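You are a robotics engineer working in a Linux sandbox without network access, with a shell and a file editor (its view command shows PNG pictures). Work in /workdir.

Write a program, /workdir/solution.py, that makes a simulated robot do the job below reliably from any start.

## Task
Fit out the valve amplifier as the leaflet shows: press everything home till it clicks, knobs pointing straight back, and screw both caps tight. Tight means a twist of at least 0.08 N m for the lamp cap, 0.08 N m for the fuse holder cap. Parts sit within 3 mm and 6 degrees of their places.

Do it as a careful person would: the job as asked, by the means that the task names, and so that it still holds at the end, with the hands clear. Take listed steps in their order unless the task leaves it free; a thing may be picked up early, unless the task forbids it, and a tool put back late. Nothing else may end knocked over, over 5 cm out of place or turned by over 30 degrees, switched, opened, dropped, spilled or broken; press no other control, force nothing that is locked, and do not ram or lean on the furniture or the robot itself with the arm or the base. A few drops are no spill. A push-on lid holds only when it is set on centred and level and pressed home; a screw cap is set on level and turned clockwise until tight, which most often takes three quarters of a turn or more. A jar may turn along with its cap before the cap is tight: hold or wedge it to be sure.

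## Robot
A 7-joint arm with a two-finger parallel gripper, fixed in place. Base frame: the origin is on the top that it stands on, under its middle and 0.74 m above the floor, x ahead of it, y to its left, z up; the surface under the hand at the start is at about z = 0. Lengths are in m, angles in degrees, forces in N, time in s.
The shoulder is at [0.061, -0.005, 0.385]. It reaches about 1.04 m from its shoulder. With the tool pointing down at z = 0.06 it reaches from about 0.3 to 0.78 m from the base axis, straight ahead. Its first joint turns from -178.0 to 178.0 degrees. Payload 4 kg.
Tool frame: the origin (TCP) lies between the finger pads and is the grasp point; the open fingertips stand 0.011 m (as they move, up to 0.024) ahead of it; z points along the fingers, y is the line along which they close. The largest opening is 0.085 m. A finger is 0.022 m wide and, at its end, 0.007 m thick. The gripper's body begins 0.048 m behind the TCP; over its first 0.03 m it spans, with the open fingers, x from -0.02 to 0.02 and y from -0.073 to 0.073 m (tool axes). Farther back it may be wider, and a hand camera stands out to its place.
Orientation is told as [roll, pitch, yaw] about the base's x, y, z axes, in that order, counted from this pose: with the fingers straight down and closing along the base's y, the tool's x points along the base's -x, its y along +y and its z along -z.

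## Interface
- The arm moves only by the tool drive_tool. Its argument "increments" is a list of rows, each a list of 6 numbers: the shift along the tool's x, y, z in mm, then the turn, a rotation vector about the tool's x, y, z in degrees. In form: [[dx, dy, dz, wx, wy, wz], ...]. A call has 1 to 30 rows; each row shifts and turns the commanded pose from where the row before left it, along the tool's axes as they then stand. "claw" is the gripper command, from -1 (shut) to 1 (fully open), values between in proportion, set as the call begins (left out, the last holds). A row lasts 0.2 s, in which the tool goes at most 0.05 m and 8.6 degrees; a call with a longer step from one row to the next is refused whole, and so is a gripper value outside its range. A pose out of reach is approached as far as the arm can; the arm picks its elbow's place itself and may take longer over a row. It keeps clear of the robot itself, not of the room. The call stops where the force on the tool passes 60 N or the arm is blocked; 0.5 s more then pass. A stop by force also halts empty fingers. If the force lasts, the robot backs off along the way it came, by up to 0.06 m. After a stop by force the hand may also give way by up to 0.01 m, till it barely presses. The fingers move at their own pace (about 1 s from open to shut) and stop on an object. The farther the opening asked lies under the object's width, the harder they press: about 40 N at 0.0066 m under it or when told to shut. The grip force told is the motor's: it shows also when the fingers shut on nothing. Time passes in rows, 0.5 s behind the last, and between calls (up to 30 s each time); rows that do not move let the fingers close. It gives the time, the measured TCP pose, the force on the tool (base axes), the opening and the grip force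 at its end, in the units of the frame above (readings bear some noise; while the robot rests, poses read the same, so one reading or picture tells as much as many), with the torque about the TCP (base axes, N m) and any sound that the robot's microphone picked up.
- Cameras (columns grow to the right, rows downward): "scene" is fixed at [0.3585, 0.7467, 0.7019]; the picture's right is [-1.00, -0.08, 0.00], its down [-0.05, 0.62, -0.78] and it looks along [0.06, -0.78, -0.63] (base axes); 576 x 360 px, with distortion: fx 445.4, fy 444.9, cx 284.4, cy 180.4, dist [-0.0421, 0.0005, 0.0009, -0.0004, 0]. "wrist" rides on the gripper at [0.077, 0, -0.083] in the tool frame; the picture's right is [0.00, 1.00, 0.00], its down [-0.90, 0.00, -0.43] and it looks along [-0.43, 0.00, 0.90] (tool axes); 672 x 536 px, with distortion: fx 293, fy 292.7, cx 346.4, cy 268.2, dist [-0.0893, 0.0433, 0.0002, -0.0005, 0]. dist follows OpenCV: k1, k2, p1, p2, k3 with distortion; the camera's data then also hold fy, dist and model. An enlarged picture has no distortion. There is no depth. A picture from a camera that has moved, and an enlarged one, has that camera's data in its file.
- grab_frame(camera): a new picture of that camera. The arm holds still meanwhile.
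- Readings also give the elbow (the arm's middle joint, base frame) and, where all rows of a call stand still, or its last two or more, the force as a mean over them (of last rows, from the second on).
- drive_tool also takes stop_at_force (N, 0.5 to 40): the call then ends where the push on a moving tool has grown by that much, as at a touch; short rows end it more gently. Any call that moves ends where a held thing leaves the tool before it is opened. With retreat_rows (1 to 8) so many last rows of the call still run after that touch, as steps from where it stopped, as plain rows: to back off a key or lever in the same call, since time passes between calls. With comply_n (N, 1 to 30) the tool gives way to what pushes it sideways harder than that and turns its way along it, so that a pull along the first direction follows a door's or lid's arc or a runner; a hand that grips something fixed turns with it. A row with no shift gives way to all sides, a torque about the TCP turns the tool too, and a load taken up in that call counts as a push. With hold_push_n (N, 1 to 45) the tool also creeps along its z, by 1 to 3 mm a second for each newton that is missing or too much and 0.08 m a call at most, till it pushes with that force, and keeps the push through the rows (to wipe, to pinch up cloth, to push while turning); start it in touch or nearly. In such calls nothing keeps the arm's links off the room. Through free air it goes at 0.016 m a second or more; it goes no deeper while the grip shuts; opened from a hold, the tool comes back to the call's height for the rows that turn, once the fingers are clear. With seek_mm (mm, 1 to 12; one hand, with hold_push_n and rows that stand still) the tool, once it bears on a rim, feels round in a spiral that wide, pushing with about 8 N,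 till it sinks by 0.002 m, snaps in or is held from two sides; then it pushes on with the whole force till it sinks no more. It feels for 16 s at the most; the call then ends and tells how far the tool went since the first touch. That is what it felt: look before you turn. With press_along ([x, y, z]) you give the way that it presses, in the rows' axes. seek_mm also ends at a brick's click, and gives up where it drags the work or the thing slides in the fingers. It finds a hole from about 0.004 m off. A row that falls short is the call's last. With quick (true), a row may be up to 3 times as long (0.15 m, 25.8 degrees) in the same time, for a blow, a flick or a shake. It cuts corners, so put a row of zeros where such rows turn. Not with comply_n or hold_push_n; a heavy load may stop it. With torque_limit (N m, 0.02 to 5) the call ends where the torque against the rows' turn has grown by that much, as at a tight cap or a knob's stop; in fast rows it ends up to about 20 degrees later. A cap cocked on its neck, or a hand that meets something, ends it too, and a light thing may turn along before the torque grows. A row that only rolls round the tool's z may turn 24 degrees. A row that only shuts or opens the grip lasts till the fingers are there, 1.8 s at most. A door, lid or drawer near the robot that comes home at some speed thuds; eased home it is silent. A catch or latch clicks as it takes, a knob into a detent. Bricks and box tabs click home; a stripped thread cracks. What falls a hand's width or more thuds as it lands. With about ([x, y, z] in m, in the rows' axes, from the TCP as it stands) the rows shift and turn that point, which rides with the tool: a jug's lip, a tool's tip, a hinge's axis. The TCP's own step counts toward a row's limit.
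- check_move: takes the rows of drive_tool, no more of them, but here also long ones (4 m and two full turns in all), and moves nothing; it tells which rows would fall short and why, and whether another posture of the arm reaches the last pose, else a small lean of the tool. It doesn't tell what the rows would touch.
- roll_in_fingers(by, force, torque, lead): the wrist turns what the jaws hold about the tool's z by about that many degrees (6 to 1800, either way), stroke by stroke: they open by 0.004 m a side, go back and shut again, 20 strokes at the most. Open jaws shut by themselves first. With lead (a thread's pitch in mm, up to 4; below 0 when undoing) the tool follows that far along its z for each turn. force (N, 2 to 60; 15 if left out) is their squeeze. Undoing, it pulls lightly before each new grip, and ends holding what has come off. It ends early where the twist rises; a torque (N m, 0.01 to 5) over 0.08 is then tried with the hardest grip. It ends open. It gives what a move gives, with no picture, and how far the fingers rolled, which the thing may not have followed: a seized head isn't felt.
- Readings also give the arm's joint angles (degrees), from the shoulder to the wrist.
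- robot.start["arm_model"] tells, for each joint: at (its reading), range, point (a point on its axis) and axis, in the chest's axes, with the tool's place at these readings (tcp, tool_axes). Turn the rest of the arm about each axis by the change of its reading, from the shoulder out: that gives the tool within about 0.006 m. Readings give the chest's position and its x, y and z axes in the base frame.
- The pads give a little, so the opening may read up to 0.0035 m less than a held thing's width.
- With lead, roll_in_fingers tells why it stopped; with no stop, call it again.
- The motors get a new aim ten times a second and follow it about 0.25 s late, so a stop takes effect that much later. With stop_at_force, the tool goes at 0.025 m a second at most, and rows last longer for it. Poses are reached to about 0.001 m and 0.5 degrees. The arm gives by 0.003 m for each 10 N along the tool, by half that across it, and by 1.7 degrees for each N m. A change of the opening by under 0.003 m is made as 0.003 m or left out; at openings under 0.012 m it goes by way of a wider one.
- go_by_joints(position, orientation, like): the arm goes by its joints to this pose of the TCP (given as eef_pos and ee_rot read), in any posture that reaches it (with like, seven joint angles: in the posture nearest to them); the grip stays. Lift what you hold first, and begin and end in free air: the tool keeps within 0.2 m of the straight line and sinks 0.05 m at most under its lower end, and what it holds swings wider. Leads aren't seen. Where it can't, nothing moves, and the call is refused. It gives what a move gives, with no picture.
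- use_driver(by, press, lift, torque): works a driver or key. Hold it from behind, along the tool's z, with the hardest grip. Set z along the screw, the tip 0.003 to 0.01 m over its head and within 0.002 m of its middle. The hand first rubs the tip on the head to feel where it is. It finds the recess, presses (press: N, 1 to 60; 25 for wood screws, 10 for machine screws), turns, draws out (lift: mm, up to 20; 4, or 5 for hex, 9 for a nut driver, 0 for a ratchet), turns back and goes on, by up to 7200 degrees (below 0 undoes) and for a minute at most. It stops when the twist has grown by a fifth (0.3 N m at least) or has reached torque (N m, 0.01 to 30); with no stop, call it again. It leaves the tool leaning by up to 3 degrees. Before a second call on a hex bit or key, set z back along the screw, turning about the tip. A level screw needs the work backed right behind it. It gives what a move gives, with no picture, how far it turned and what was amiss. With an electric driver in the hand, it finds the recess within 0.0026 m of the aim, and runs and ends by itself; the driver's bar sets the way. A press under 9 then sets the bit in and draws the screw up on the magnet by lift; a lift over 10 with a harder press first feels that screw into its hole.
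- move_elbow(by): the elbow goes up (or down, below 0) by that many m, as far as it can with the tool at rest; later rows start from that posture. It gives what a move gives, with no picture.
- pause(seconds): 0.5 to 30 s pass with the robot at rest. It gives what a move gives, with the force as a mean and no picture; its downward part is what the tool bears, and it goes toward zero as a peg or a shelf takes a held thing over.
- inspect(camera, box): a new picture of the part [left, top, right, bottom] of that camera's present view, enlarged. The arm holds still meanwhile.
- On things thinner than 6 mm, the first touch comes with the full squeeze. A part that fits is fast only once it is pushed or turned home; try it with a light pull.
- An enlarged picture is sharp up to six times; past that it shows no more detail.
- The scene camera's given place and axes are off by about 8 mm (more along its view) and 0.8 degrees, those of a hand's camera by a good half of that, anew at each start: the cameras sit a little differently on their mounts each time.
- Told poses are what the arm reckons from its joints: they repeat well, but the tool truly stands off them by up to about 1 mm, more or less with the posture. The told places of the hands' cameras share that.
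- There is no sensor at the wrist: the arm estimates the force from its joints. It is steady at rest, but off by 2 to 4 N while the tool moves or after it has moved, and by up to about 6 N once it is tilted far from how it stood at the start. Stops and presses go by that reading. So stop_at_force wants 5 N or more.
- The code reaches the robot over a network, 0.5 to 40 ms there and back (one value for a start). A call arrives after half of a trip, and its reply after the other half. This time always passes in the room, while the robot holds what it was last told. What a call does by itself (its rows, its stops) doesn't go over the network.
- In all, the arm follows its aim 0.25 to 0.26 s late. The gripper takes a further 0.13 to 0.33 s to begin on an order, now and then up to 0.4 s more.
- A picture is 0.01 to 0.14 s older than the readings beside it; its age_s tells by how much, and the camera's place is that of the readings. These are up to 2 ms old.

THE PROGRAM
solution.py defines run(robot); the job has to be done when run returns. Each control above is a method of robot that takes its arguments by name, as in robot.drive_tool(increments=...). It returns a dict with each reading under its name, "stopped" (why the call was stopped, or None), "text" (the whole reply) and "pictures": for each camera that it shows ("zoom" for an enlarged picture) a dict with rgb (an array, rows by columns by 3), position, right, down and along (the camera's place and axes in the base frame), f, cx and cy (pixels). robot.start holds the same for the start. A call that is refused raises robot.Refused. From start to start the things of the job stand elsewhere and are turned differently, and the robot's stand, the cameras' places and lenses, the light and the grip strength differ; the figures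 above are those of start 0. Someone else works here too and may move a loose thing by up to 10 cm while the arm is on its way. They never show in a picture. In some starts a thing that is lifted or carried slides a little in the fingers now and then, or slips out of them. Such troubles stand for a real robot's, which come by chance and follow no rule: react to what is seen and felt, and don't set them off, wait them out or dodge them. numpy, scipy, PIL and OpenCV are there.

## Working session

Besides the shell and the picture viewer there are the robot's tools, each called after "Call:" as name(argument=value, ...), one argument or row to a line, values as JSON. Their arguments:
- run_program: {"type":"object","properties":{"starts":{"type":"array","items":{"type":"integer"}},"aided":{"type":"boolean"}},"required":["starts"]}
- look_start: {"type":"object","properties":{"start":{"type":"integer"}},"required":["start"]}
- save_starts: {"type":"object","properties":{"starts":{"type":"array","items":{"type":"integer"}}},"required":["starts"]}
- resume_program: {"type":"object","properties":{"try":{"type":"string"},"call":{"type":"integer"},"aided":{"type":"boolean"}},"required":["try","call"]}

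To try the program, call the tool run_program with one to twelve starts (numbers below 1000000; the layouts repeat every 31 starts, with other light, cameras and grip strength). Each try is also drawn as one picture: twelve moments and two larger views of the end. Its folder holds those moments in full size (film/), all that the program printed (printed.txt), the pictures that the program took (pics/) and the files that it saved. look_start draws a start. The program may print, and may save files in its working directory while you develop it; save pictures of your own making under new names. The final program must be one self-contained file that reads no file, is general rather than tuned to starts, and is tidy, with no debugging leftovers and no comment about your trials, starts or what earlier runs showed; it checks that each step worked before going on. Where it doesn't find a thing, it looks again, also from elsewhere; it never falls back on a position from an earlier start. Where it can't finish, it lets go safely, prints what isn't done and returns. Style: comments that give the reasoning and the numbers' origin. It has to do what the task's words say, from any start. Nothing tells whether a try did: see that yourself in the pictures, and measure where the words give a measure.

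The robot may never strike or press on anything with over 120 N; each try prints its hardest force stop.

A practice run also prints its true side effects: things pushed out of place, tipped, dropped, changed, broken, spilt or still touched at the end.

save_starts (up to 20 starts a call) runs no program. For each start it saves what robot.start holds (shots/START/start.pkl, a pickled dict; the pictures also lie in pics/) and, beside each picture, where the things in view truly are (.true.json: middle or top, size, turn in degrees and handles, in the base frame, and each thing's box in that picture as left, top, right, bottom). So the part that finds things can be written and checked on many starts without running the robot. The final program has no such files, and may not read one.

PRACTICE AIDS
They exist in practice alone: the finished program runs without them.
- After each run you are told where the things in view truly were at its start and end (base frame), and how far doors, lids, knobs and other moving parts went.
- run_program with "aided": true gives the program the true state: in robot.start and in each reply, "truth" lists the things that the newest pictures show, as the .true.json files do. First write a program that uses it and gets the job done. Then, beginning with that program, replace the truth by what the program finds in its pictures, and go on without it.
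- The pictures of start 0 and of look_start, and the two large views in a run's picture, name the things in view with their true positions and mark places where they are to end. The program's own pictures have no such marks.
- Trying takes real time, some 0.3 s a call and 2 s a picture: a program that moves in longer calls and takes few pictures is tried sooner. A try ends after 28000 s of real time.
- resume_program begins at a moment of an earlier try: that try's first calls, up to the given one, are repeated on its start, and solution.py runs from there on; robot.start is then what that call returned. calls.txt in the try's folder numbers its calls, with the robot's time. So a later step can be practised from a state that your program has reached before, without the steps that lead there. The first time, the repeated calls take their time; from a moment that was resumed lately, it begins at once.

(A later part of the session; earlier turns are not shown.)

```bash
cd /workdir; cat src/20_robot.py src/60_motion.py; cat dev/dev.py
```

```text
# --------------------------------------------------------------------------------------
# The arm's links and the hand's shape
# --------------------------------------------------------------------------------------

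# Link lengths and sideways offsets follow from the joint axes in robot.start["arm_model"].
SHOULDER = np.array([0.060, 0.0, 0.385])
UPPER_ARM, FOREARM, WRIST_TO_TCP = 0.4208, 0.3143, 0.3098
SHOULDER_ASIDE, ELBOW_ASIDE = -0.0118, 0.0128
# The joints' ranges, less some room for corrections. The elbow (joint 4, 145 degrees) keeps
# the wrist 0.245 m from the shoulder, so places near the base need a leaning tool.
JOINT_LIMIT = np.array([150, 118, 165, 142, 160, 110, 165])
BEFORE_POST = 106  # joint 1: any farther to the left, the arm gets behind the post on its foot plate


def tool_pose(q):
    """The tool's pose at these joint angles."""
    q = np.moveaxis(np.asarray(q, float), -1, 0)
    shoulder = about(UP, q[0]) @ about(Y, q[1])
    upper = shoulder @ about(UP, -q[2])
    fore = upper @ about(Y, q[3])
    rot = fore @ about(UP, -q[4]) @ about(Y, q[5]) @ about(UP, 180 - q[6])
    return Pose(SHOULDER + SHOULDER_ASIDE * shoulder[..., 1] + upper @ [0, ELBOW_ASIDE, UPPER_ARM]
                + FOREARM * fore[..., 2] + WRIST_TO_TCP * rot[..., 2], rot)


def all_postures(tool, swivels):
    """Joint angles for tool poses: (pose, choice, joint), with joint 3 at each of `swivels` and
    the wrist bent either way; and how awkward each is (infinite where it is out of range)."""
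    wrist = (tool.pos - WRIST_TO_TCP * tool.axis - SHOULDER)[..., None, :]
    s3, c3 = np.sin(np.radians(swivels)), np.cos(np.radians(swivels))
    # The wrist's distance from the shoulder is a * cos(q4) + b * sin(q4) + a constant.
    a, b = 2 * UPPER_ARM * FOREARM, -2 * SHOULDER_ASIDE * FOREARM * s3
    rest = (dot(wrist, wrist) - UPPER_ARM ** 2 - FOREARM ** 2 - SHOULDER_ASIDE ** 2
            - ELBOW_ASIDE ** 2 - 2 * SHOULDER_ASIDE * ELBOW_ASIDE * c3)
    q4 = np.arctan2(b, a) + np.arccos(np.clip(rest / np.hypot(a, b), -1, 1))
    ahead = FOREARM * np.sin(q4) * c3 + ELBOW_ASIDE * s3
    aside = SHOULDER_ASIDE + ELBOW_ASIDE * c3 - FOREARM * np.sin(q4) * s3
    out = np.sqrt(np.maximum(dot(wrist[..., :2], wrist[..., :2]) - aside ** 2, 0))
    q1 = bearing(wrist) - np.degrees(np.arctan2(aside, out))
    q2 = np.degrees(np.arctan2(out, wrist[..., 2])
                    - np.arctan2(ahead, UPPER_ARM + FOREARM * np.cos(q4)))
    q3, q4 = swivels + 0 * q4, np.degrees(q4)
    fore = about(UP, q1) @ about(Y, q2) @ about(UP, -q3) @ about(Y, q4)
    m = np.swapaxes(fore, -1, -2) @ tool.rot[..., None, :, :]
    q5, q6 = -bearing(m[..., 2]), angle_between(m[..., 2], UP)
    q7 = 180 - np.degrees(np.arctan2(m[..., 2, 1], -m[..., 2, 0]))
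    q = wrap(np.concatenate([np.stack([q1, q2, q3, q4, q5, q6, q7], -1),
                             np.stack([q1, q2, q3, q4, q5 + 180, -q6, q7 + 180], -1)], -2))
    # A straight wrist is harmless while joint 6 can still pitch the tool (joint 5 near 0).
    nimble = np.hypot(np.sin(np.radians(q[..., 5])), 0.4 * np.cos(np.radians(q[..., 4])))
    room = JOINT_LIMIT - np.abs(q)
    cost = ((q[..., 2] / 40) ** 2 + (q[..., 4] / 110) ** 2 + 4 * np.maximum(0, 0.4 - nimble)
            # Rows rarely bend the wrist backward by much, nor backward and aside at once.
            + (np.minimum(q[..., 5] + 30, 0) / 50) ** 2 + (q[..., 5] < 0) * (q[..., 4] / 65) ** 2
            + (np.maximum(0, 1 - room[..., 3:] / [6, 25, 25, 25]) ** 2).sum(-1))
    fine = ((room > 0).all(-1) & (q[..., 0] < BEFORE_POST) & (q[..., 3] > 15) & (nimble > 0.2)
            & (np.tile(out, 2) > 0.05))
    return q, np.where(fine, cost, np.inf)


def posture(tool, near=None):
    """The handiest joint angles for tool poses, and their cost; `near` favours like angles."""
    q, cost = all_postures(tool, np.array([0, 5, -5, 11, -11, 19, -19, 29, -29, 41, -41, 55, -55.]))
    if near is not None:
        cost = cost + norm((q - near) * [1, 1, 1, 1, 1, 1, 0.4]) / 60
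    best = cost.argmin(-1)[..., None]
    return (np.take_along_axis(q, best[..., None], -2)[..., 0, :],
            np.take_along_axis(cost, best, -1)[..., 0])


def tip_reach(width):
    """How far the fingertips stand ahead of the TCP: they swing on links 57.5 mm long, which
    gives the 11 mm (open) to 24 mm (nearly shut) that the robot's description names."""
    return np.sqrt(0.0575 ** 2 - (width / 2 - 0.0057) ** 2) - 0.033


def hand_blocks(width):
    """The hand as convex blocks: (corners in the tool's frame, spacing of test points).
    Sizes in mm, from the robot's description and from pictures of the hand."""
    gap, tip = width / 2 / MM, tip_reach(width) / MM
    swing = np.arcsin(37 / 57.5) - np.arcsin((gap - 5.7) / 57.5)
    knuckle_y, knuckle_z = 30.6 + 31.8 * np.cos(swing - 0.13), -83.5 + 31.8 * np.sin(swing - 0.13)
    finger = [  # two cross-sections each: (half width in x, least y, greatest y, z); spacing
        ((11, gap, gap + 7, tip), (11, gap, gap + 7.5, tip - 11), 3.7),
        ((11, gap, gap + 12, tip - 11), (11, gap, gap + 15, tip - 34), 6),
        ((14, gap, gap + 17, tip - 34), (14, gap + 2, gap + 31, tip - 46), 8),
        ((20, gap + 1, gap + 14, tip - 41), (20, 6, 22, -78), 11),
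        ((14, gap + 18, gap + 31, tip - 48), (14, knuckle_y - 7, knuckle_y + 9, knuckle_z - 6), 11)]
    blocks = []
    for (near, far, spacing), side in itertools.product(finger, (1, -1)):
        blocks.append(([(x * half, side * y, z) for half, low, high, z in (near, far)
                        for y in (low, high) for x in (-1, 1)], spacing))
    for (xs, ys, zs), spacing in [
            (((-20, 20), (-42, 42), (-62, -90)), 13),     # palm
            (((-36, 36), (-38, 38), (-80, -140)), 16),    # the gripper's round base
            (((-54, -36), (-16, 16), (-84, -120)), 12),   # plug opposite the camera
            (((36, 66), (-8, 8), (-88, -118)), 14),       # camera's bracket
            (((62, 99), (-15, 15), (-76, -113)), 12),     # camera
            (((36, 76), (-47, 47), (-140, -182)), 20)]:   # housing on the wrist
        blocks.append(([(x, y, z) for z in zs for y in ys for x in xs], spacing))
    return [(np.array(corners, float) * MM, spacing * MM) for corners, spacing in blocks]


def clustered(balls, size=20):
    """Balls (x, y, z, radius) in compact groups of equal size, by halving again and again."""
    if len(balls) <= size:
        return np.resize(balls, (1, size, 4))
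    balls = balls[balls[:, np.ptp(balls[:, :3], axis=0).argmax()].argsort()]
    half = size * -(-len(balls) // (2 * size))
    return np.concatenate([clustered(balls[:half], size), clustered(balls[half:], size)])


@functools.lru_cache(64)
def hand_balls(width):
    """Groups of balls that cover the hand and the wrist, for tests of clearance.
    Coarser blocks get larger balls, so that nothing slips through between them."""
    balls = []
    for corners, spacing in hand_blocks(width):
        cube = corners.reshape(2, 2, 2, 3)
        counts = [int(np.ceil(norm(np.diff(cube, axis=k)).max() / spacing)) + 1 for k in range(3)]
        shares = np.stack(grid(*[np.linspace(0, 1, n) for n in counts]), -1)
        shares = shares[((shares == 0) | (shares == 1)).any(1)]
        weights = [np.stack([1 - s, s], -1) for s in shares.T]
        points = np.einsum("na,nb,nc,abcd->nd", *weights, cube)
        balls.append(np.c_[points, np.full(len(points), max(0, spacing - 4 * MM) / 4)])
    wrist = [(0, 0, -z, 0.048) for z in np.arange(0.16, 0.28, 0.025)] + [(0, 0, -WRIST_TO_TCP, 0.075)]
    return np.concatenate([clustered(np.vstack(balls)), clustered(np.array(wrist))])


# --------------------------------------------------------------------------------------
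# Getting about, and looking
# --------------------------------------------------------------------------------------

TRAVEL_GAP = 14 * MM  # fast rows cut corners by some millimetres
# Heights (mm) that are kept above whatever is known: carried parts go low, since they may slip,
# but over a shield on the tray; looks stay over the valves in the rack, known yet or not.
CARRY_FLOOR, LOOK_FLOOR = 62, 100
HIGH_UP = 0.36  # of the TCP: the whole hand is then above the leaflet


def stacked(poses):
    return Pose(np.concatenate([p.pos.reshape(-1, 3) for p in poses]),
                np.concatenate([p.rot.reshape(-1, 3, 3) for p in poses]))


def straight_way(start, goal, step=0.01):
    rows = max(norm(goal.pos - start.pos) / step, norm(rotvec_of(start.rot.T @ goal.rot)) / 7, 1)
    return start.toward(goal, np.linspace(0, 1, int(np.ceil(rows)) + 1)[1:])


def joint_way(q_start, q_goal):
    """Tool poses, a row apart, that all joints turning evenly would give."""
    fine = tool_pose(np.linspace(q_start, q_goal, 61))
    turned = norm(rotvec_of(np.swapaxes(fine.rot[:-1], 1, 2) @ fine.rot[1:]))
    rows = 60 * max(norm(np.diff(fine.pos, axis=0)).max() / 0.042, turned.max() / 7.5)
    return tool_pose(np.linspace(q_start, q_goal, int(rows) + 2)[1:])


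class Mover:
    """Moves the hand, and what it holds, through free air."""

    def __init__(self, arm, bench):
        self.arm, self.bench = arm, bench
        self.load = None  # the part in the hand; its pose is in the tool's frame

    def balls(self):
        hand = hand_balls(round(self.arm.width, 3))
        if self.load is None:
            return hand
        load = self.load.kind.balls.copy()
        load[..., :3] = self.load.pose.place(load[..., :3])
        return np.concatenate([hand, load])

    def gaps(self, poses, floor=0):
        solids = self.bench.solids() + self.bench.clutter + [self.bench.all_below(floor)]
        return clearance(solids, poses, self.balls(), 2 * TRAVEL_GAP)

    def travel(self, goal, q_goal=None, floor=CARRY_FLOOR):
        """Goes to a pose, in the nearest posture or else in the handiest. An arm that has wound
        itself into a joint's stop is set afresh, high above everything, and tries again from there."""
        arm = self.arm
        for q in (posture(goal, arm.joints)[0] if q_goal is None else q_goal, posture(goal)[0]):
            if self.cross_over(goal, q, floor):
                return
        self.rise(HIGH_UP)
        side = bearing(arm.tool.pos + goal.pos - 2 * SHOULDER)
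        high = Pose([*(SHOULDER + 0.4 * heading(side))[:2], HIGH_UP], about(UP, side + 180) @ POINTING_DOWN)
        if not self.cross_over(high, posture(high)[0], floor) and arm.tool.pos[2] > HIGH_UP - 0.1:
            arm.set_posture(high, posture(high)[0])
        if not self.cross_over(goal, posture(goal)[0], floor):
            raise Trouble("the arm did not arrive")

    def find_way(self, goal, q_goal, floor):
        """The lowest way that is clear, as the pose to go up to, the poses across, and the pose and
        posture to come down from; or None. Either end rises only as far as it can."""
        arm = self.arm
        first, last = (arm.tool, arm.joints), (goal, q_goal)
        widest, way = TRAVEL_GAP / 4, None
        for height in np.arange(min(arm.tool.pos[2], goal.pos[2]), 0.55, 0.03):
            first = self.perch(arm.tool, arm.joints, height) or first
            last = self.perch(goal, q_goal, height) or last
            across = joint_way(first[1], last[1])
            if (gap := self.gaps(across, floor).min()) > widest + MM:
                widest, way = gap, (first[0], across, *last)
            if widest > TRAVEL_GAP - MM:
                break
        return way

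    def cross_over(self, goal, q_goal, floor):
        """Goes up, across and down. Tells whether it arrived."""
        arm = self.arm
        if not (np.isfinite(posture(goal)[1]) and (way := self.find_way(goal, q_goal, floor))):
            return False
        lifted, across, above, q_above = way
        self.drive([*straight_way(arm.tool, lifted, 0.03), *across[:-1], above])
        # Under rows the elbow and the wrist drift; go_by_joints puts them back.
        if np.abs(arm.joints - q_above).max() > 20 or not arm.is_at(above):
            sink = TRAVEL_GAP - self.gaps(joint_way(arm.joints, q_above)).min()
            if sink > 0 and (higher := self.perch(goal, q_goal, above.pos[2] + sink + 0.02)):
                self.rise(arm.tool.pos[2] + sink + 0.02)
                above, q_above = higher
            arm.set_posture(above, q_above)
        if arm.is_at(above) and not (norm(above.pos - goal.pos) < 1e-6 and arm.is_at(goal)):
            self.drive(list(straight_way(arm.tool, goal, 0.03)))
        return arm.is_at(goal)

    def perch(self, pose, q, height):
        """A pose over this one and at least this high, with a clear, straight way between the two,
        and its posture; or None. The wrist must not come too near the shoulder, so a leaning tool
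        is righted, or drawn outward, as far as need be."""
        rise, righting = max(height - pose.pos[2], 0), rotvec_of(least_turn(pose.axis, -UP))
        outward = unit((pose.pos - WRIST_TO_TCP * pose.axis - SHOULDER) * [1, 1, 0])
        for out, share in itertools.product((0, 0.4, 0.8), (0, 0.3, 0.6, 1)):
            over = Pose(pose.pos + rise * UP + out * min(rise, 0.2) * outward,
                        turn(share * righting) @ pose.rot)
            way = straight_way(pose, over, 0.03)
            q_way, costs = posture(way, q)
            if np.isfinite(costs).all() and np.abs(np.diff([q, *q_way], axis=0)).max() < 60:
                gaps = self.gaps(stacked([pose, way]))
                if gaps.min() > min(gaps[0], TRAVEL_GAP) - 2 * MM:
                    return over, q_way[-1]
        return None

    def drive(self, poses):
        if "force" in (self.arm.follow(poses) or ""):
            raise Trouble("the hand met something on its way", self.arm.tool.pos)

    def rise(self, height=0.16):
        """Goes up till the TCP is at least this high."""
        arm = self.arm
        if arm.tool.pos[2] < height:
            over = self.perch(arm.tool, arm.joints, height)
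            arm.glide(over[0] if over else arm.tool.shifted(UP * (height - arm.tool.pos[2])), 0.02)

    def look(self, point, distance, directions, spins=range(0, 360, 15), dips=(-24, -14, -4)):
        """Brings the camera to the handiest of the given directions from a point, aimed at it.
        `spins` turn the camera about its line of sight. `dips` put the point that many degrees
        below the picture's middle; the fingers begin at +12."""
        directions = unit(np.reshape(directions, (-1, 3)))
        which, spin, dip = grid(range(len(directions)), spins, dips)
        away = directions[which.astype(int)]
        camera = Pose(point + distance * away, frame_along(away) @ about(UP, spin)
                      @ POINTING_DOWN @ about(UP, 90.0) @ about(X, dip))
        tools = camera @ self.arm.calibration.mount.inverse()
        q, cost = posture(tools, self.arm.joints)
        cost = cost + np.where(self.gaps(tools, LOOK_FLOOR) < TRAVEL_GAP + 2 * MM, np.inf, 0)
        best = cost.argmin()
        if not np.isfinite(cost[best]):
            raise Trouble("no place to look from")
        self.travel(tools[best], q[best], LOOK_FLOOR)
        self.arm.call("pause", seconds=0.5)  # a picture is older than its readings


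def slanted(slant, bearings):
    """Unit vectors that lean from the upright toward these bearings."""
    slant = np.radians(slant)
    return np.sin(slant) * heading(np.asarray(bearings, float)) + np.cos(slant) * UP




# ---------------- development wrapper ----------------
import pickle, time, sys, traceback
TN={'knob':'amplifier knob','fuse':'mains fuse','bulb':'pilot bulb','shield':'valve shield','rectifier':'rectifier valve'}
class Spy:
    def __init__(s, robot):
        s.r=robot; s.start=robot.start; s.Refused=robot.Refused; s.n=0; s.f=open('log.txt','w'); s.e=open('ev.txt','w'); s.last=robot.start; s.truth=[]; s.widths={}; s.truths={}
    def ev(s,*a):
        print(s.n,'t%.0f'%s.last['time'],*a,file=s.e,flush=True); print('   #',*a,file=s.f,flush=True)
    def __getattr__(s,name):
        def call(**k):
            s.n+=1
            try: r=getattr(s.r,name)(**k)
            except s.Refused as e:
                print(s.n,name,'REFUSED',e,file=s.f); raise
            if name in('grab_frame','inspect'):
                s.truth=r.get('truth',[]); s.widths[s.n]=s.last['width']; s.truths[s.n]=s.truth; print(s.n,name,file=s.f)
            elif 'eef_pos' in r:
                s.last=r
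                kk={a:(b if a!='increments' else len(b)) for a,b in k.items() if a not in('like','position','orientation','press_along')}
                kk=' '.join('%s=%s'%(a[:5],round(b,2)) for a,b in kk.items())
                print(s.n,name[:5],kk,'t',r['time'],np.round(np.array(r['eef_pos'])*1e3,1).tolist(),np.round(r['ee_rot']).astype(int).tolist(),'F',r['ft_force'],'Tz',r['ft_torque'][2],'w',round(r['width']*1e3,1),round(r['gripper_force']),'q',[round(x) for x in r['joint angles']],r.get('heard') or '',(r['stopped'] or '')[:70],file=s.f,flush=True)
                if r.get('heard') and 'snap' not in str(r['heard']): s.ev('HEARD',r['heard'])
                if r['stopped'] and 'as was asked' not in r['stopped']: s.ev('STOP',r['stopped'][:110])
            return r
        return call
def mm(v): return '(%s)'%' '.join('%.1f'%x for x in np.asarray(v)*1e3)
def pdesc(p): return '%s %s %s'%(p.kind.name,'(%d %d %d)'%tuple(p.middle*1e3),'up%.0f'%angle_between(p.pose.axis,UP) if p.upright else 'LY%.0f/%.0f'%(bearing(p.pose.axis),angle_between(p.pose.axis,UP)))
def terr(R,p):
    T=[t for t in R.truth if t['name']==TN.get(p.kind.name,p.kind.name)]
    if not T: return ''
    t=min(T,key=lambda t:norm(t['centre']-p.middle)); d=p.middle-t['centre']
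    return 'T%s/%s'%(mm(d),t['tilt']) if norm(d)<0.03 else ''
def snap(job,name):
    b=job.bench; pk=lambda P:(np.array(P.pos),np.array(P.rot)); c=job.arm.calibration
    pickle.dump(dict(parts=[(p.kind.name,pk(p.pose),SEATS.index(p.seat) if p.seat else None) for p in b.parts],poses={f.name:pk(p) for f,p in b.poses.items()},
      clutter=[(c_.plan.middle,c_.level,c_.aside) for c_ in b.clutter],level=b.level,bare=b.bare,leaflet=b.leaflet and pk(b.leaflet),err=pk(c.mount_error),mount=pk(c.mount),plate=c.plate_rgb,widths=job.arm.robot.widths,truths=job.arm.robot.truths if name=='end' else {},
      load=(job.mover.load.kind.name,pk(job.mover.load.pose)) if job.mover.load else None,tool=pk(job.arm.tool),failed=[pk(p) for p in job.planner.failed]),open(name+'.pkl','wb'))
def hook(owner,name,after=None,before=None):
    f=getattr(owner,name) if not isinstance(owner,dict) else owner[name]
    def g(*a,**k):
        c=before(*a,**k) if before else None
        r=f(*a,**k)
        if after: after(r,c,*a,**k)
        return r
    if isinstance(owner,dict): owner[name]=g
    else: setattr(owner,name,g)
def run(robot):
    R=Spy(robot); job=Job(R); G=globals(); last={}; ev=R.ev; cpu=time.process_time(); troubles=[]
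    def keep(key): return lambda r,c,*a,**k: last.__setitem__(key,r)
    for n in('fit_part','fit_either_way','fit_held','fit_fixture','along_pointer'): hook(G,n,keep(n))
    sc=lambda s:'%d/%d'%(s.edges*100,s.tints*100)
    hook(G,'calibrate',lambda r,c,*a:ev('calib',mm(r[0].pos),rotvec_of(r[0].rot).round(2),'chassis',mm(r[1].pos),'%.1f s%.2f'%(r[1].yaw,r[2])))
    hook(Arm,'align',lambda r,c,s,*a:ev('align',mm(s.offset),mm(s.calibration.mount.pos)))
    hook(Surveyor,'study',lambda r,c,s,p,side:ev('study',mm(p[:2]),'missing',{k.name:n for k,n in s.missing().items()}))
    hook(Surveyor,'locate',lambda r,c,s,f,*a:r and ev('located',f.name,mm(s.bench.poses[f].pos),'%.1f'%s.bench.poses[f].yaw))
    hook(Surveyor,'examine',lambda r,c,s,p:ev('examine',pdesc(last['fit_either_way'].part),sc(last['fit_either_way']),'ok' if last['fit_either_way'].sure else 'NO',terr(R,last['fit_either_way'].part)))
    hook(Surveyor,'search',lambda r,c,*a,**k:snap(job,'s%04d'%R.n))
    hook(Surveyor,'confirm',lambda r,c,s,p,P,**k:(len(P)==1 or not r or 'shift' in k) and ev(' glance%s'%(len(P) if len(P)>1 else ''),p.kind.name,sc(last['fit_part']),'d',mm(last['fit_part'].part.pose.pos-c.pos),'a%.1f'%angle_between(c.axis,last['fit_part'].part.pose.axis),'z%.1f'%(p.pose.pos[2]*1e3),
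         ('ptr %.1f%s'%(wrap(p.pose.yaw-job.bench.poses[CHASSIS].yaw-90),'' if last.get('along_pointer') else '?')) if p.kind is KNOB else '',terr(R,p),'' if r else 'FAIL'),lambda s,p,P,**k:p.pose)
    def tdesc(T):
        if not T: return None
        tool=T.part.pose@T.grip
        if not T.goals: return '%s c%.1f DRAG %s tilt%.0f'%(pdesc(T.part),T.cost,mm(T.drag),angle_between(tool.axis,-UP))
        g=T.goals[0]
        return '%s c%.1f %sa%.0f h%.0f tilt%.0f -> %s'%(pdesc(T.part),T.cost,'END ' if abs(T.grip.rot[2,1])>.7 else '',angle_between(T.grip.axis,-UP),T.grip.place([0,0,tip_reach(T.width)])[2]*1e3,angle_between(tool.axis,-UP),'seat' if g.seat and g.seat.fixture is CHASSIS else 'stand' if g.pose.axis[2]>.7 else 'lay')
    def planned(r,c,*a,**k):
        ev('PLAN',tdesc(r),'cpu%.0f'%(time.process_time()-c))
        if not r or r.cost>6: snap(job,'p%04d'%R.n)
    for n in('choose',): hook(Planner,n,planned,lambda *a,**k:time.process_time())
    hook(Planner,'stroke',lambda r,c,*a:ev(' stroke tilt%.0f sweep%.0f'%(angle_between(r[0].axis,-UP),r[2])))
    hook(Handler,'grip',lambda r,c,s,tool,w,p:p.seat or ev(' grip w%.1f/%.1f f%.0f'%(s.arm.width*1e3,w*1e3,s.arm.reading['gripper_force']),'off',mm(tool.local(s.arm.tool.pos))))
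    hook(Handler,'sound',lambda r,c,s,tool,p:ev(' sound dz%.1f tool%.1f'%((p.middle[2]-c)*1e3,(s.arm.tool.pos[2]-tool.pos[2])*1e3)),lambda s,tool,p:p.middle[2])
    def held(r,c,s,**k):
        if 'fit_held' not in last: return
        S=last.pop('fit_held'); d=(s.arm.tool@c).inverse()@S.part.pose
        ev(' held',sc(S),'d',mm(S.part.pose.pos-(s.arm.tool@c).pos),'a%.1f'%angle_between(d.axis,UP),('spin%.1f%s'%((c.inverse()@s.mover.load.pose).yaw,'' if last.get('along_pointer') else '?')) if S.part.kind is KNOB else '','TAKEN' if norm(c.pos-s.mover.load.pose.pos)>1e-5 else '',terr(R,S.part))
    hook(Handler,'measure_held',held,lambda s,**k:s.mover.load.pose)
    hook(Handler,'refit',lambda r,c,s,f:ev(' refit s%.2f'%last['fit_fixture'][1],mm((r@c).pos-c.pos),'%.2f'%r.yaw),lambda s,f:s.bench.poses[f])
    hook(Handler,'insert',lambda r,c,s,g,t:ev(' inserted foot',mm(s.held().pose.pos-s.bench.place(g.seat,0).pos),'clicks',s.arm.clicks-c),lambda s,*a:s.arm.clicks)
    hook(Handler,'press_on_top',lambda r,c,s,p:ev(' top press',p.clicked))
    hook(Handler,'true_pointer',lambda r,c,s,seat:ev(' trued by %.1f'%wrap(s.arm.tool.yaw-c),'left',last['along_pointer'] and round(wrap(last['along_pointer'].yaw-s.bench.place(seat,0).yaw),1)),lambda s,seat:s.arm.tool.yaw)
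    hook(Mover,'cross_over',lambda r,c,s,g,q,f:r or ev(' NOCROSS',mm(g.pos),'tilt%.0f'%angle_between(g.axis,-UP),q.round(),s.arm.joints.round()))
    hook(Handler,'screw_tight',lambda r,c,s,p:ev(' screwed',r))
    def rec(s,t,seat): ev('TROUBLE',t); troubles.append('%d:%s'%(R.n,str(t)[:40])); snap(job,'t%04d'%R.n)
    hook(Job,'recover',None,rec)
    hook(Job,'fill',None,lambda s,seat:ev('== seat',SEATS.index(seat),seat.kind.name))
    G['print']=lambda *a,**k:__import__('builtins').print(*a,**k) if 'file' in k else None
    try:
        try: experiment(job,R) if "experiment" in G else job.run()
        except (Trouble,Hopeless) as t: ev('GAVE UP',t)
        job.finish()
    except Exception: ev('EXC',traceback.format_exc()); sys.stdout.write(traceback.format_exc()[-400:])
    snap(job,'end'); del G['print']
    print('done',len(job.done),'t%.0f'%R.last['time'],'cpu%.0f'%(time.process_time()-cpu),'calls',R.n,'rss',__import__('resource').getrusage(0).ru_maxrss//1024,len(troubles),'troubles',' | '.join(troubles[:3]))
```

```bash
cd /workdir/dev; python3 c1.py '032' 2>&1 | cut -c1-330
```

```text
32:124 fuse t23 s105 1470 3 3 -2 4 2 -1 2 2 12 6 39 27 13 11
32:124 lamp t22 s105 3255 0 2 0 2 0 2 0 -1 2 -3 9 19 16 4 8 5 15 19 9 10 9 11 11 15 13 12 1 24 12 10 20
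32:125 fuse t23 s90 1440 0 -4 0 -1 -20 4 1 5 2 -1 6 0 34 39 17 37
32:125 lamp t22 s105 1470 -4 -3 13 18 1 -8 13 15 -2 -2 26 29 36 25
32:128 fuse t23 s105 1470 9 18 4 14 -4 0 6 -1 4 0 37 30 12 27
32:128 lamp t22 s105 1470 0 6 9 8 1 -21 2 -3 3 -5 15 25 13 22
32:129 fuse t0 s105 1470 19 2 2 2 -7 -6 19 3 11 0 49 56 41 18
32:129 lamp t0 s105 1470 1 -7 6 3 2 18 -15 1 0 1 33 25 40 34
32:133 fuse t31 s105 1470 1 0 2 0 -2 5 1 -1 0 1 19 17 9 21
32:133 lamp t21 s75 1350 0 1 6 3 1 1 4 1 0 1 1 0 1 0 28 22 27 28
32:137 fuse t23 s90 1440 0 4 12 9 4 0 13 2 -7 -7 16 5 21 15 23 29
32:137 lamp t22 s90 1440 1 -6 0 0 -1 8 2 -3 -2 6 -13 -1 33 40 22 28
32:138 fuse t30 s105 1470 1 -25 3 0 8 -1 22 0 7 -2 14 28 15 18
32:138 lamp t22 s90 1440 -8 2 1 0 -2 0 2 9 -2 0 7 2 14 30 30 30
32:139 fuse t23 s105 1470 0 11 3 1 -8 6 -7 6 2 -11 15 19 18 11
32:139 lamp t22 s105 1470 -2 -4 9 -1 0 0 -1 0 -1 -1 27 32 29 16
```

```bash
cd /workdir/dev; python3 c1.py '03[1]' 2>&1 | cut -c1-200; python3 c1.py '029' 2>&1 | cut -c1-200; grep -n "lamp cap" ../runs/032_start124/ev.txt | head; awk '/== seat 9/,/== seat 10/' ../runs/032_start124/log.txt | awk '/stroke/,0' | cut -c1-200 | sed -n 40,100p
```

```text
31:100 fuse t22 s105 1365 1 4 3 5 -8 -16 -6 5 5 10 23 24 13
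31:100 lamp t22 s105 1365 0 2 0 8 -4 -8 3 -4 1 -1 27 24 41
31:103 fuse t31 s105 1365 0 -6 -7 13 1 -3 0 2 1 -7 22 26 38
31:103 lamp t22 s105 1365 7 -4 -5 4 0 2 7 1 2 1 28 34 28
31:109 fuse t23 s90 1350 -1 3 18 4 -2 9 -9 -7 2 -2 6 21 27 34 28
31:109 lamp t22 s105 1365 2 10 0 -3 6 1 0 1 1 2 15 24 15
31:115 fuse t31 s105 1365 -14 0 0 2 -14 -13 6 3 24 3 34 21 24
31:115 lamp t22 s105 1470 6 -3 0 -4 2 0 3 0 -1 3 -3 14 13 24
31:121 fuse t22 s90 1350 2 15 33 27 17 20 32 38 27 20 39 17 24 25 27
31:121 lamp t22 s105 1365 -1 -1 1 -1 -18 3 3 -2 4 0 26 27 43
31:68 fuse t22 s105 1575 0 5 4 3 8 1 5 17 2 6 32 28 28 33 28
31:68 lamp t22 s105 1365 9 0 -1 -1 0 0 5 1 -1 1 25 23 28
31:99 fuse t22 s105 1365 -1 12 9 3 -4 1 1 3 0 -9 22 39 34
31:99 lamp t22 s105 1470 0 0 0 3 0 1 6 6 1 2 9 16 17 35
29:64 fuse t23 s90 1350 1 -2 -13 7 -4 7 4 7 -5 -21 1 24 26 26 35
29:64 lamp t22 s105 1365 -4 3 -2 -4 -2 0 0 -1 -2 -21 21 21 27
29:65 fuse t23 s105 1365 3 4 3 -3 0 3 -1 -2 0 1 30 24 34
29:65 lamp t22 s105 1365 -1 0 0 0 1 1 2 1 2 2 18 26 28
29:69 fuse t22 s105 1365 -24 5 -3 -9 -4 -3 23 -5 1 2 23 26 33
29:69 lamp t22 s105 1365 0 16 4 2 7 0 16 13 0 8 28 22 36
29:70 fuse t23 s90 1350 -1 -9 -4 -2 0 7 8 8 6 0 -1 18 26 22 28
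29:70 lamp t22 s105 1365 0 1 2 -1 0 2 1 1 1 3 32 29 18
29:73 fuse t23 s105 1365 1 -1 0 0 2 0 0 -2 1 0 25 32 31
29:73 lamp t22 s105 1365 0 -12 3 2 -1 1 1 0 0 -3 21 27 17
29:74 fuse t31 s105 1365 4 1 0 -10 6 0 0 -2 0 3 12 35 42
29:74 lamp t22 s75 1275 -2 8 0 2 0 4 0 1 0 4 -8 0 0 -1 27 21 26
29:90 fuse t22 s90 1350 -2 6 2 5 5 1 -3 -5 1 4 1 25 33 25 19
29:90 lamp t22 s105 1365 1 0 0 0 1 0 0 -4 0 1 25 22 22
4:41 t62 study (582.3 190.0) missing {'knob': 6, 'fuse': 1, 'bulb': 1, 'fuse cap': 1, 'lamp cap': 1, 'preamp valve': 1, 'shield': 3}
110:462 t706 == seat 9 lamp cap
111:462 t706 PLAN lamp cap (116 -181 22) up0 c0.9 a15 h6 tilt15 -> seat cpu0
112:466 t710  glance lamp cap 76/41 d (-0.0 0.2 0.0) a0.0 z7.7   
117:481 t726  glance lamp cap 94/43 d (0.7 -0.3 1.0) a0.3 z61.8   
120:680 t1029  glance lamp cap 82/40 d (0.6 -0.6 -0.7) a0.1 z57.8   
520 drive incre=1 claw=-0.18 t 801.1 [226.8, -70.0, 92.4] [0, -22, 105] F [0.4, 0.8, -1.3] Tz 0.14 w 35.2 0 q [-48, 43, -6, 140, -27, 17, -5]  
521 drive incre=15 t 804.6 [228.9, -68.1, 93.3] [0, -22, -150] F [-0.9, 0.9, 0.6] Tz 0.16 w 35.2 0 q [4, 43, 8, 140, 22, 18, 10]  
522 drive incre=2 t 805.6 [229.2, -67.4, 93.0] [0, -22, -150] F [-1.3, 1.7, -0.3] Tz 0.24 w 35.2 0 q [3, 43, 7, 140, 22, 18, 11]  
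523 drive incre=2 t 806.5 [228.2, -66.3, 92.1] [0, -22, -150] F [-0.6, 1.9, -0.8] Tz 0.31 w 35.2 0 q [3, 43, 8, 140, 22, 17, 10]  
524 drive incre=2 t 807.4 [229.4, -67.2, 93.2] [0, -22, -150] F [-0.8, 1.6, 0.7] Tz 0.22 w 35.2 0 q [4, 43, 8, 140, 22, 18, 10]  
525 drive incre=2 t 808.3 [229.2, -66.4, 92.2] [0, -22, -150] F [-0.9, 0.7, 0.7] Tz 0.1 w 35.2 0 q [4, 43, 8, 140, 22, 17, 10]  
526 drive incre=1 claw=-0.76 t 809.6 [229.1, -65.6, 92.3] [0, -22, -150] F [-1.8, 3.2, 1.3] Tz 0.08 w 22.8 40 q [3, 43, 7, 140, 22, 18, 10]  
527 drive incre=15 t 813.2 [226.8, -70.5, 92.3] [0, -22, 105] F [4.0, 6.3, -0.8] Tz -0.11 w 22.8 40 q [-48, 43, -6, 140, -27, 17, -4]  
528 drive incre=1 claw=-0.18 t 814.7 [226.9, -70.4, 92.3] [0, -22, 105] F [-0.6, 0.6, -0.7] Tz -0.09 w 34.8 0 q [-48, 43, -6, 140, -28, 17, -4]  
529 drive incre=15 t 818.2 [228.3, -67.9, 93.1] [0, -22, -150] F [-0.3, 1.5, -0.2] Tz 0.16 w 34.8 0 q [3, 43, 8, 140, 22, 18, 11]  
530 drive incre=2 t 819.2 [228.9, -67.1, 91.9] [0, -22, -150] F [-0.9, 1.3, 0.3] Tz 0.22 w 34.8 0 q [3, 43, 8, 140, 22, 17, 11]  
531 drive incre=1 claw=-0.76 t 820.5 [228.5, -66.1, 92.2] [0, -22, -150] F [-1.3, 4.3, 0.7] Tz 0.16 w 22.4 40 q [3, 43, 8, 140, 22, 17, 11]  
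532 drive incre=15 t 824.0 [226.9, -69.7, 91.9] [0, -22, 105] F [2.9, 6.3, -1.0] Tz -0.06 w 22.4 40 q [-47, 43, -6, 140, -28, 17, -4]  
533 drive incre=1 claw=-0.18 t 825.7 [226.9, -69.7, 91.8] [0, -22, 105] F [-0.1, 1.7, -1.0] Tz -0.04 w 35.2 0 q [-47, 43, -6, 140, -28, 17, -5]  
534 drive incre=15 t 829.3 [228.7, -69.4, 92.7] [0, -22, -150] F [-1.9, 2.1, 0.4] Tz 0.26 w 35.2 0 q [3, 43, 8, 140, 22, 17, 11]  
535 drive incre=2 t 830.2 [228.9, -67.2, 93.0] [0, -22, -150] F [-0.9, 0.3, 0.8] Tz 0.18 w 35.2 0 q [4, 43, 8, 140, 22, 17, 11]  
536 drive incre=2 t 831.1 [228.6, -66.2, 91.7] [0, -22, -150] F [-0.7, 1.8, 0.7] Tz 0.28 w 35.2 0 q [4, 43, 8, 140, 22, 17, 11]  
537 drive incre=1 claw=-0.76 t 832.4 [228.4, -66.0, 91.8] [0, -22, -150] F [-0.8, 3.6, 1.6] Tz 0.27 w 22.8 40 q [4, 43, 8, 140, 22, 17, 11]  
538 drive incre=15 t 835.9 [226.8, -70.2, 91.7] [0, -22, 105] F [2.7, 6.9, -1.0] Tz 0.02 w 22.8 39 q [-48, 44, -6, 140, -28, 17, -4]  
539 drive incre=1 claw=-0.18 t 837.5 [226.8, -70.1, 91.7] [0, -22, 105] F [-0.6, 1.2, -1.0] Tz 0.01 w 34.8 0 q [-48, 44, -6, 140, -28, 17, -4]  
540 drive incre=15 t 841.0 [228.6, -68.2, 92.5] [0, -22, -150] F [-1.4, 1.9, 0.4] Tz 0.21 w 34.8 0 q [4, 43, 8, 140, 22, 17, 11]  
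541 drive incre=2 t 841.9 [228.9, -66.8, 92.5] [0, -22, -150] F [-1.6, 1.7, 0.4] Tz 0.2 w 34.8 0 q [4, 43, 8, 140, 22, 17, 11]  
542 drive incre=1 claw=-0.76 t 843.2 [228.5, -66.0, 92.3] [0, -22, -150] F [-1.9, 4.4, 1.4] Tz 0.15 w 22.4 40 q [4, 43, 8, 140, 22, 17, 11]  
543 drive incre=15 t 846.8 [226.7, -69.8, 92.2] [0, -22, 105] F [2.1, 6.0, 0.5] Tz -0.06 w 22.4 40 q [-47, 43, -5, 140, -28, 18, -4]  
544 drive incre=1 claw=-0.18 t 848.3 [226.7, -69.8, 92.1] [0, -22, 105] F [-0.1, 1.8, 0.0] Tz -0.02 w 35.2 0 q [-47, 43, -5, 140, -28, 18, -4]  
545 drive incre=15 t 851.8 [229.2, -68.9, 91.4] [0, -22, -150] F [-0.2, 1.8, 1.3] Tz 0.19 w 35.2 0 q [4, 43, 8, 140, 21, 17, 12]  
546 drive incre=2 t 852.8 [229.5, -67.0, 92.4] [0, -22, -150] F [-0.7, 1.9, 0.4] Tz 0.16 w 35.2 0 q [4, 43, 8, 140, 21, 18, 12]  
547 drive incre=2 t 853.7 [228.3, -66.9, 91.3] [0, -22, -150] F [-1.2, 3.0, -0.4] Tz 0.32 w 35.2 0 q [4, 43, 8, 140, 21, 17, 11]  
548 drive incre=2 t 854.6 [229.2, -66.2, 92.3] [0, -22, -150] F [-1.0, 1.2, 0.2] Tz 0.22 w 35.2 0 q [4, 43, 8, 140, 21, 17, 12]  
549 drive incre=1 claw=-0.76 t 855.9 [229.0, -65.8, 92.4] [0, -22, -150] F [-2.1, 3.3, 0.0] Tz 0.2 w 22.8 40 q [4, 43, 8, 140, 21, 17, 12]  
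550 drive incre=6 t 857.6 [228.6, -68.0, 92.2] [0, -22, 168] F [-0.4, 4.8, 1.7] Tz 0.08 w 22.4 39 q [-17, 43, 2, 135, 2, 24, 5]  
551 drive incre=1 claw=-0.18 t 859.2 [228.6, -68.0, 92.2] [0, -22, 168] F [-0.1, 0.8, -1.2] Tz 0.0 w 35.2 0 q [-17, 43, 2, 135, 2, 24, 5]  
552 drive incre=6 t 860.9 [229.6, -68.4, 90.6] [0, -22, -150] F [-1.0, 2.3, -0.8] Tz 0.18 w 35.2 0 q [4, 43, 8, 140, 21, 17, 12]  
553 drive incre=2 t 861.8 [228.9, -66.1, 91.5] [0, -22, -150] F [-0.7, 1.2, 0.5] Tz 0.13 w 35.2 0 q [4, 43, 8, 140, 21, 17, 11]  
554 drive incre=1 claw=-0.76 t 863.1 [228.7, -65.8, 91.5] [0, -22, -150] F [-1.0, 2.3, 0.6] Tz 0.09 w 22.8 40 q [4, 43, 8, 140, 21, 17, 11]  
555 drive incre=6 t 864.8 [228.5, -68.0, 91.9] [0, -22, 168] F [-1.8, 8.3, 0.3] Tz 0.3 w 22.4 40 q [-17, 43, 2, 135, 2, 24, 5]  
556 drive incre=1 claw=-0.18 t 866.4 [228.5, -67.9, 91.8] [0, -22, 168] F [-1.3, 1.8, 0.2] Tz 0.12 w 35.2 0 q [-17, 43, 2, 135, 2, 24, 5]  
557 drive incre=6 t 868.1 [229.8, -68.0, 91.8] [0, -22, -150] F [0.1, 1.7, 0.3] Tz 0.15 w 35.2 0 q [4, 43, 8, 140, 22, 17, 11]  
558 drive incre=2 t 869.0 [228.9, -67.4, 91.8] [0, -22, -150] F [-0.9, 1.2, 0.2] Tz 0.16 w 35.2 0 q [4, 43, 8, 140, 22, 17, 11]  
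559 drive incre=2 t 869.9 [229.1, -67.0, 91.6] [0, -22, -150] F [-1.5, 1.7, 0.5] Tz 0.16 w 35.2 0 q [3, 43, 8, 140, 21, 18, 12]  
560 drive incre=1 claw=-0.76 t 871.2 [228.7, -66.3, 91.6] [-1, -22, -150] F [-2.2, 4.5, 1.3] Tz 0.15 w 22.8 40 q [3, 43, 8, 140, 21, 18, 12]  
561 drive incre=6 t 873.1 [224.6, -67.3, 91.7] [0, -23, 168] F [-5.8, 5.7, 0.2] Tz 0.32 w 22.4 40 q [-17, 43, 2, 135, 2, 24, 5]  
562 drive incre=1 claw=-0.18 t 874.6 [224.7, -67.3, 91.6] [0, -23, 168] F [0.1, 1.4, 0.2] Tz 0.16 w 35.2 0 q [-17, 43, 2, 135, 2, 24, 5]  
563 drive incre=6 t 876.3 [233.8, -68.9, 92.2] [1, -22, -150] F [-1.1, 1.7, 0.1] Tz 0.26 w 35.2 0 q [4, 43, 9, 140, 22, 16, 11]  
564 drive incre=2 t 877.3 [229.7, -67.1, 92.2] [0, -22, -150] F [-0.9, 0.8, 0.5] Tz 0.19 w 35.2 0 q [4, 43, 8, 140, 22, 17, 11]  
565 drive incre=2 t 878.2 [229.7, -67.2, 92.2] [0, -22, -150] F [-0.8, 0.9, 0.5] Tz 0.19 w 35.2 0 q [4, 43, 8, 140, 22, 17, 11]  
566 drive incre=2 t 879.1 [228.7, -66.1, 91.1] [0, -22, -150] F [-1.1, 1.6, -0.8] Tz 0.32 w 35.2 0 q [4, 43, 8, 140, 22, 17, 11]  
567 drive incre=2 t 880.0 [228.9, -66.0, 92.1] [-1, -22, -150] F [-0.2, 1.4, 0.5] Tz 0.24 w 35.2 0 q [3, 43, 7, 140, 22, 18, 12]  
568 drive incre=1 claw=-0.76 t 881.3 [228.8, -66.0, 92.1] [-1, -22, -150] F [-0.4, 1.6, 0.5] Tz 0.23 w 22.8 40 q [3, 43, 7, 140, 22, 18, 12]  
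569 drive incre=6 t 883.0 [228.2, -67.8, 92.2] [0, -22, 168] F [-2.6, 4.8, -0.2] Tz 0.26 w 22.4 40 q [-17, 43, 2, 135, 2, 25, 5]  
570 drive incre=1 claw=-0.18 t 884.2 [229.4, -69.9, 92.1] [0, -22, 168] F [-1.0, 1.8, -0.3] Tz 0.22 w 35.2 0 q [-17, 43, 2, 135, 2, 24, 5]  
571 drive incre=6 t 886.0 [228.9, -66.2, 90.8] [0, -23, -150] F [-1.2, 0.3, 0.9] Tz 0.07 w 35.2 0 q [4, 43, 8, 140, 22, 18, 11]  
572 drive incre=2 t 886.9 [228.6, -66.3, 92.5] [0, -22, -150] F [-1.4, 1.3, 0.1] Tz 0.1 w 35.2 0 q [4, 43, 8, 140, 22, 17, 11]  
573 drive incre=1 claw=-0.76 t 888.2 [228.5, -66.2, 92.5] [0, -22, -150] F [-1.9, 1.7, 0.4] Tz 0.12 w 22.8 39 q [4, 43, 8, 140, 22, 17, 11]  
574 drive incre=6 t 890.0 [224.7, -67.1, 92.4] [0, -23, 168] F [-6.0, 6.2, 2.6] Tz 0.23 w 22.4 40 q [-17, 43, 2, 135, 2, 25, 5]  
575 drive incre=1 claw=-0.18 t 891.5 [224.7, -67.1, 92.3] [0, -23, 168] F [-0.7, 1.6, 0.0] Tz 0.15 w 35.2 0 q [-17, 43, 2, 135, 2, 25, 5]  
576 drive incre=6 t 893.2 [233.4, -69.4, 90.4] [0, -22, -150] F [-1.6, 1.6, 0.4] Tz 0.19 w 35.2 0 q [4, 43, 8, 140, 22, 16, 11]  
577 drive incre=2 t 894.1 [230.0, -66.9, 91.7] [0, -22, -150] F [-1.6, 2.3, -0.6] Tz 0.28 w 35.2 0 q [4, 43, 8, 140, 21, 17, 11]  
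578 drive incre=2 t 895.0 [229.0, -67.1, 91.9] [0, -22, -150] F [-1.2, 1.6, 0.5] Tz 0.18 w 35.2 0 q [3, 43, 8, 140, 22, 17, 11]  
579 drive incre=1 claw=-0.76 t 896.4 [228.6, -66.2, 92.0] [0, -22, -150] F [-2.0, 4.2, -0.1] Tz 0.16 w 22.8 39 q [3, 43, 8, 140, 22, 17, 11]  
580 drive incre=6 t 898.1 [228.2, -67.8, 91.8] [0, -22, 169] F [-2.0, 5.1, 0.4] Tz 0.31 w 22.4 40 q [-17, 43, 2, 135, 2, 24, 5]  
```

```bash
cd /workdir; awk '/== seat 18/,0' runs/032_start133/ev.txt | cut -c1-170 | head -40; awk '/== seat 18/,0' runs/032_start133/log.txt | cut -c1-190 | sed -n 8,50p; grep -h "inserted foot" runs/03[12]*/ev.txt | wc -l
```

```text
761 t1232 == seat 18 rectifier
761 t1232 PLAN rectifier (356 405 14) LY-98/92 c6.0 a90 h85 tilt2 -> lay cpu3
765 t1239  glance rectifier 66/87 d (-1.2 0.2 0.1) a0.2 z16.4   
768 t1243  sound dz0.0 tool0.3
769 t1244  grip w27.1/28.0 f37 off (0.4 0.8 -0.4)
774 t1255  held 66/61 d (1.1 -0.5 0.4) a0.5  TAKEN 
779 t1261  glance rectifier 70/62 d (-0.4 0.7 0.0) a0.2 z15.8   
779 t1261 PLAN rectifier (119 361 14) LY119/92 c2.2 a37 h46 tilt55 -> seat cpu0
783 t1266  glance rectifier 61/74 d (-0.4 -1.2 -0.1) a0.3 z15.7   
786 t1270  sound dz0.0 tool-0.2
787 t1271  grip w27.6/28.0 f37 off (0.3 -0.4 0.4)
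791 t1280  held 36/77 d (0.3 2.0 1.4) a0.7   
792 t1280  refit s0.50 (0.2 0.5 -0.0) 0.38
799 t1305  inserted foot (2.0 -2.1 63.0) clicks 0
802 t1308  glance rectifier 17/5 d (-1.2 -2.4 0.5) a2.3 z61.6   FAIL
811 t1319  glance3 rectifier 10/5 d (-3.0 1.2 -0.7) a5.9 z61.6   FAIL
811 t1319 TROUBLE the rectifier is not where it should be
840 t1362 study (272.5 -1.4) missing {'rectifier': 1}
849 t1382 examine rectifier (272 -162 22) LY84/93 46/74 ok 
867 t1408 study (275.6 474.3) missing {'rectifier': 1}
885 t1431 study (280.3 -164.6) missing {'rectifier': 1}
896 t1458 examine rectifier (271 -161 23) LY84/92 55/72 ok 
896 t1458 PLAN rectifier (271 -161 23) LY84/92 c4.3 a45 h23 tilt47 -> seat cpu0
902 t1477  glance rectifier 45/65 d (-0.6 0.0 -0.0) a0.1 z25.1   FAIL
913 t1501  glance3 rectifier 51/76 d (-0.0 -0.9 0.2) a0.1 z25.3   
920 t1520  sound dz0.0 tool-0.5
921 t1521  grip w32.0/32.0 f37 off (-0.5 -0.5 0.1)
927 t1542  held 42/78 d (0.0 1.0 0.8) a0.1   
928 t1542  refit s0.42 (-0.0 0.8 0.0) 0.23
934 t1548  inserted foot (-1.0 -1.1 52.1) clicks 1
766 drive incre=8 stop_=7.0 t 1241.2 [351.6, 365.7, 41.8] [0, 2, -98] F [0.0, -0.9, 0.1] Tz 0.05 w 40.7 0 q [48, 53, -4, 104, 6, 21, 26]  
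767 drive incre=2 stop_=7.0 t 1242.1 [350.4, 365.0, 34.3] [0, 2, -97] F [-0.2, 0.7, 0.7] Tz -0.02 w 40.7 0 q [48, 54, -4, 104, 6, 20, 27]  
768 drive incre=2 stop_=7.0 t 1243.0 [352.1, 365.5, 29.6] [0, 2, -98] F [-0.3, 0.8, 0.4] Tz 0.03 w 40.7 0 q [48, 54, -4, 104, 6, 20, 26]  
   #  sound dz0.0 tool0.3
769 drive incre=1 claw=-0.65 t 1244.5 [352.0, 365.5, 29.7] [0, 2, -98] F [-0.4, 0.6, 1.0] Tz 0.03 w 27.1 37 q [48, 54, -4, 104, 6, 20, 26]  
   #  grip w27.1/28.0 f37 off (0.4 0.8 -0.4)
770 drive incre=4 t 1245.9 [351.7, 365.3, 49.8] [0, 2, -98] F [0.3, 0.8, -0.5] Tz -0.06 w 27.1 36 q [48, 52, -4, 104, 6, 22, 26]  
771 drive incre=23 t 1251.3 [101.7, 393.6, 110.8] [0, 2, 120] F [0.6, -1.3, -0.6] Tz 0.18 w 27.1 37 q [109, 45, 36, 116, -44, 35, -103]  
772 go_by  t 1254.0 [100.9, 394.4, 110.0] [0, 2, 120] F [0.5, 0.2, -1.4] Tz 0.11 w 27.1 37 q [89, 41, 6, 115, -7, 27, -138]  
773 drive incre=2 t 1254.9 [101.2, 394.1, 54.8] [0, 2, 120] F [-0.1, 0.6, -0.8] Tz 0.08 w 27.1 37 q [88, 48, 5, 115, -8, 19, -137]  
774 inspect
   #  held 66/61 d (1.1 -0.5 0.4) a0.5  TAKEN 
775 drive incre=4 stop_=7.0 t 1256.3 [100.2, 394.4, 36.3] [0, 2, 120] F [-0.3, -1.0, -0.7] Tz 0.08 w 27.1 37 q [88, 51, 4, 115, -9, 16, -136]  
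776 drive incre=6 stop_=7.0 t 1258.4 [99.7, 394.8, 29.7] [0, 2, 120] F [0.2, -1.7, 0.7] Tz -0.03 w 27.1 37 q [88, 52, 4, 115, -10, 15, -136]  stopped in row 6: the force on the tool changed 
777 drive incre=1 claw=-0.06 t 1259.6 [99.8, 394.8, 29.6] [0, 1, 120] F [0.5, -0.4, -0.1] Tz -0.03 w 40.0 0 q [87, 52, 4, 115, -10, 15, -136]  
778 drive incre=5 t 1261.1 [99.3, 395.0, 78.3] [0, 2, 120] F [-0.4, -1.2, 0.0] Tz -0.06 w 40.0 0 q [89, 45, 6, 115, -9, 22, -136]  
779 inspect
   #  glance rectifier 70/62 d (-0.4 0.7 0.0) a0.2 z15.8   
   # PLAN rectifier (119 361 14) LY119/92 c2.2 a37 h46 tilt55 -> seat cpu0
780 drive incre=1 claw=-0.06 t 1262.2 [99.4, 395.1, 78.0] [0, 2, 120] F [-0.3, -1.1, -0.1] Tz -0.06 w 40.0 0 q [89, 45, 6, 115, -9, 22, -136]  
781 drive incre=10 t 1264.9 [110.6, 377.2, 128.8] [0, 55, 120] F [0.6, -2.2, 0.4] Tz 0.41 w 40.0 0 q [107, 70, 20, 70, 5, 93, -153]  
782 drive incre=3 t 1266.1 [110.7, 378.2, 67.6] [1, 56, 120] F [-0.1, -1.0, -0.3] Tz 0.6 w 40.0 0 q [106, 77, 19, 66, 3, 90, -154]  
783 inspect
   #  glance rectifier 61/74 d (-0.4 -1.2 -0.1) a0.3 z15.7   
784 drive incre=6 stop_=7.0 t 1267.9 [111.2, 376.4, 40.0] [0, 55, 119] F [-0.2, -1.5, -0.6] Tz 0.68 w 40.0 0 q [106, 79, 19, 65, 3, 88, -155]  
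785 drive incre=2 stop_=7.0 t 1268.9 [109.7, 376.5, 33.8] [0, 55, 119] F [-0.4, -0.7, 0.0] Tz 0.56 w 40.0 0 q [106, 80, 19, 64, 2, 88, -155]  
786 drive incre=2 stop_=7.0 t 1269.8 [111.2, 375.9, 28.0] [0, 55, 119] F [0.4, -1.8, 1.7] Tz 0.47 w 40.0 0 q [106, 81, 19, 64, 2, 87, -155]  
   #  sound dz0.0 tool-0.2
787 drive incre=1 claw=-0.65 t 1271.1 [111.1, 376.2, 28.2] [0, 55, 119] F [0.4, -1.6, 1.8] Tz 0.48 w 27.6 37 q [106, 81, 19, 64, 2, 87, -156]  
   #  grip w27.6/28.0 f37 off (0.3 -0.4 0.4)
788 drive incre=4 t 1272.5 [111.3, 377.0, 48.1] [0, 55, 119] F [0.1, -1.4, -0.2] Tz 0.43 w 27.6 37 q [106, 78, 19, 66, 3, 88, -155]  
789 drive incre=29 t 1279.1 [274.0, -15.8, 230.7] [0, -36, 102] F [0.3, 1.1, -2.0] Tz 0.03 w 27.1 37 q [-27, 26, 15, 129, -31, 61, -12]  
790 drive incre=3 t 1280.2 [274.8, -15.4, 142.1] [0, -38, 102] F [0.4, 1.4, 0.0] Tz 0.1 w 27.1 37 q [-31, 42, 10, 131, -40, 48, 1]  
791 inspect
   #  held 36/77 d (0.3 2.0 1.4) a0.7   
792 grab_frame
   #  refit s0.50 (0.2 0.5 -0.0) 0.38
793 drive incre=2 t 1281.4 [276.7, -16.5, 136.9] [0, -37, 102] F [0.6, 0.8, -0.8] Tz 0.12 w 27.1 36 q [-31, 43, 10, 130, -41, 47, 1]  
794 drive incre=2 t 1282.3 [275.7, -15.4, 132.8] [0, -37, 101] F [0.5, 0.5, -1.9] Tz 0.09 w 27.1 37 q [-31, 43, 10, 131, -42, 46, 1]  
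795 drive incre=3 stop_=7.0 t 1283.8 [276.6, -16.3, 127.8] [0, -37, 101] F [-0.2, 1.8, -0.1] Tz 0.08 w 27.1 37 q [-32, 44, 10, 131, -43, 45, 2]  stopped in row 3: the force on the tool chang
796 drive incre=2 hold_=10 seek_=3 t 1300.9 [277.9, -18.1, 127.5] [0, -37, 100] F [0.9, 0.5, 5.1] Tz -0.11 w 27.1 37 q [-32, 44, 9, 131, -43, 46, 2]  
797 drive incre=4 hold_=16 t 1302.2 [278.1, -18.8, 127.1] [-1, -38, 102] F [-0.1, -0.7, 14.4] Tz -0.08 w 27.1 36 q [-32, 45, 9, 130, -42, 46, 3]  
798 drive incre=4 hold_=26 t 1303.6 [277.7, -19.1, 126.9] [-1, -38, 102] F [-0.1, -3.2, 25.6] Tz -0.05 w 27.1 37 q [-33, 45, 9, 130, -42, 46, 3]  
292
```

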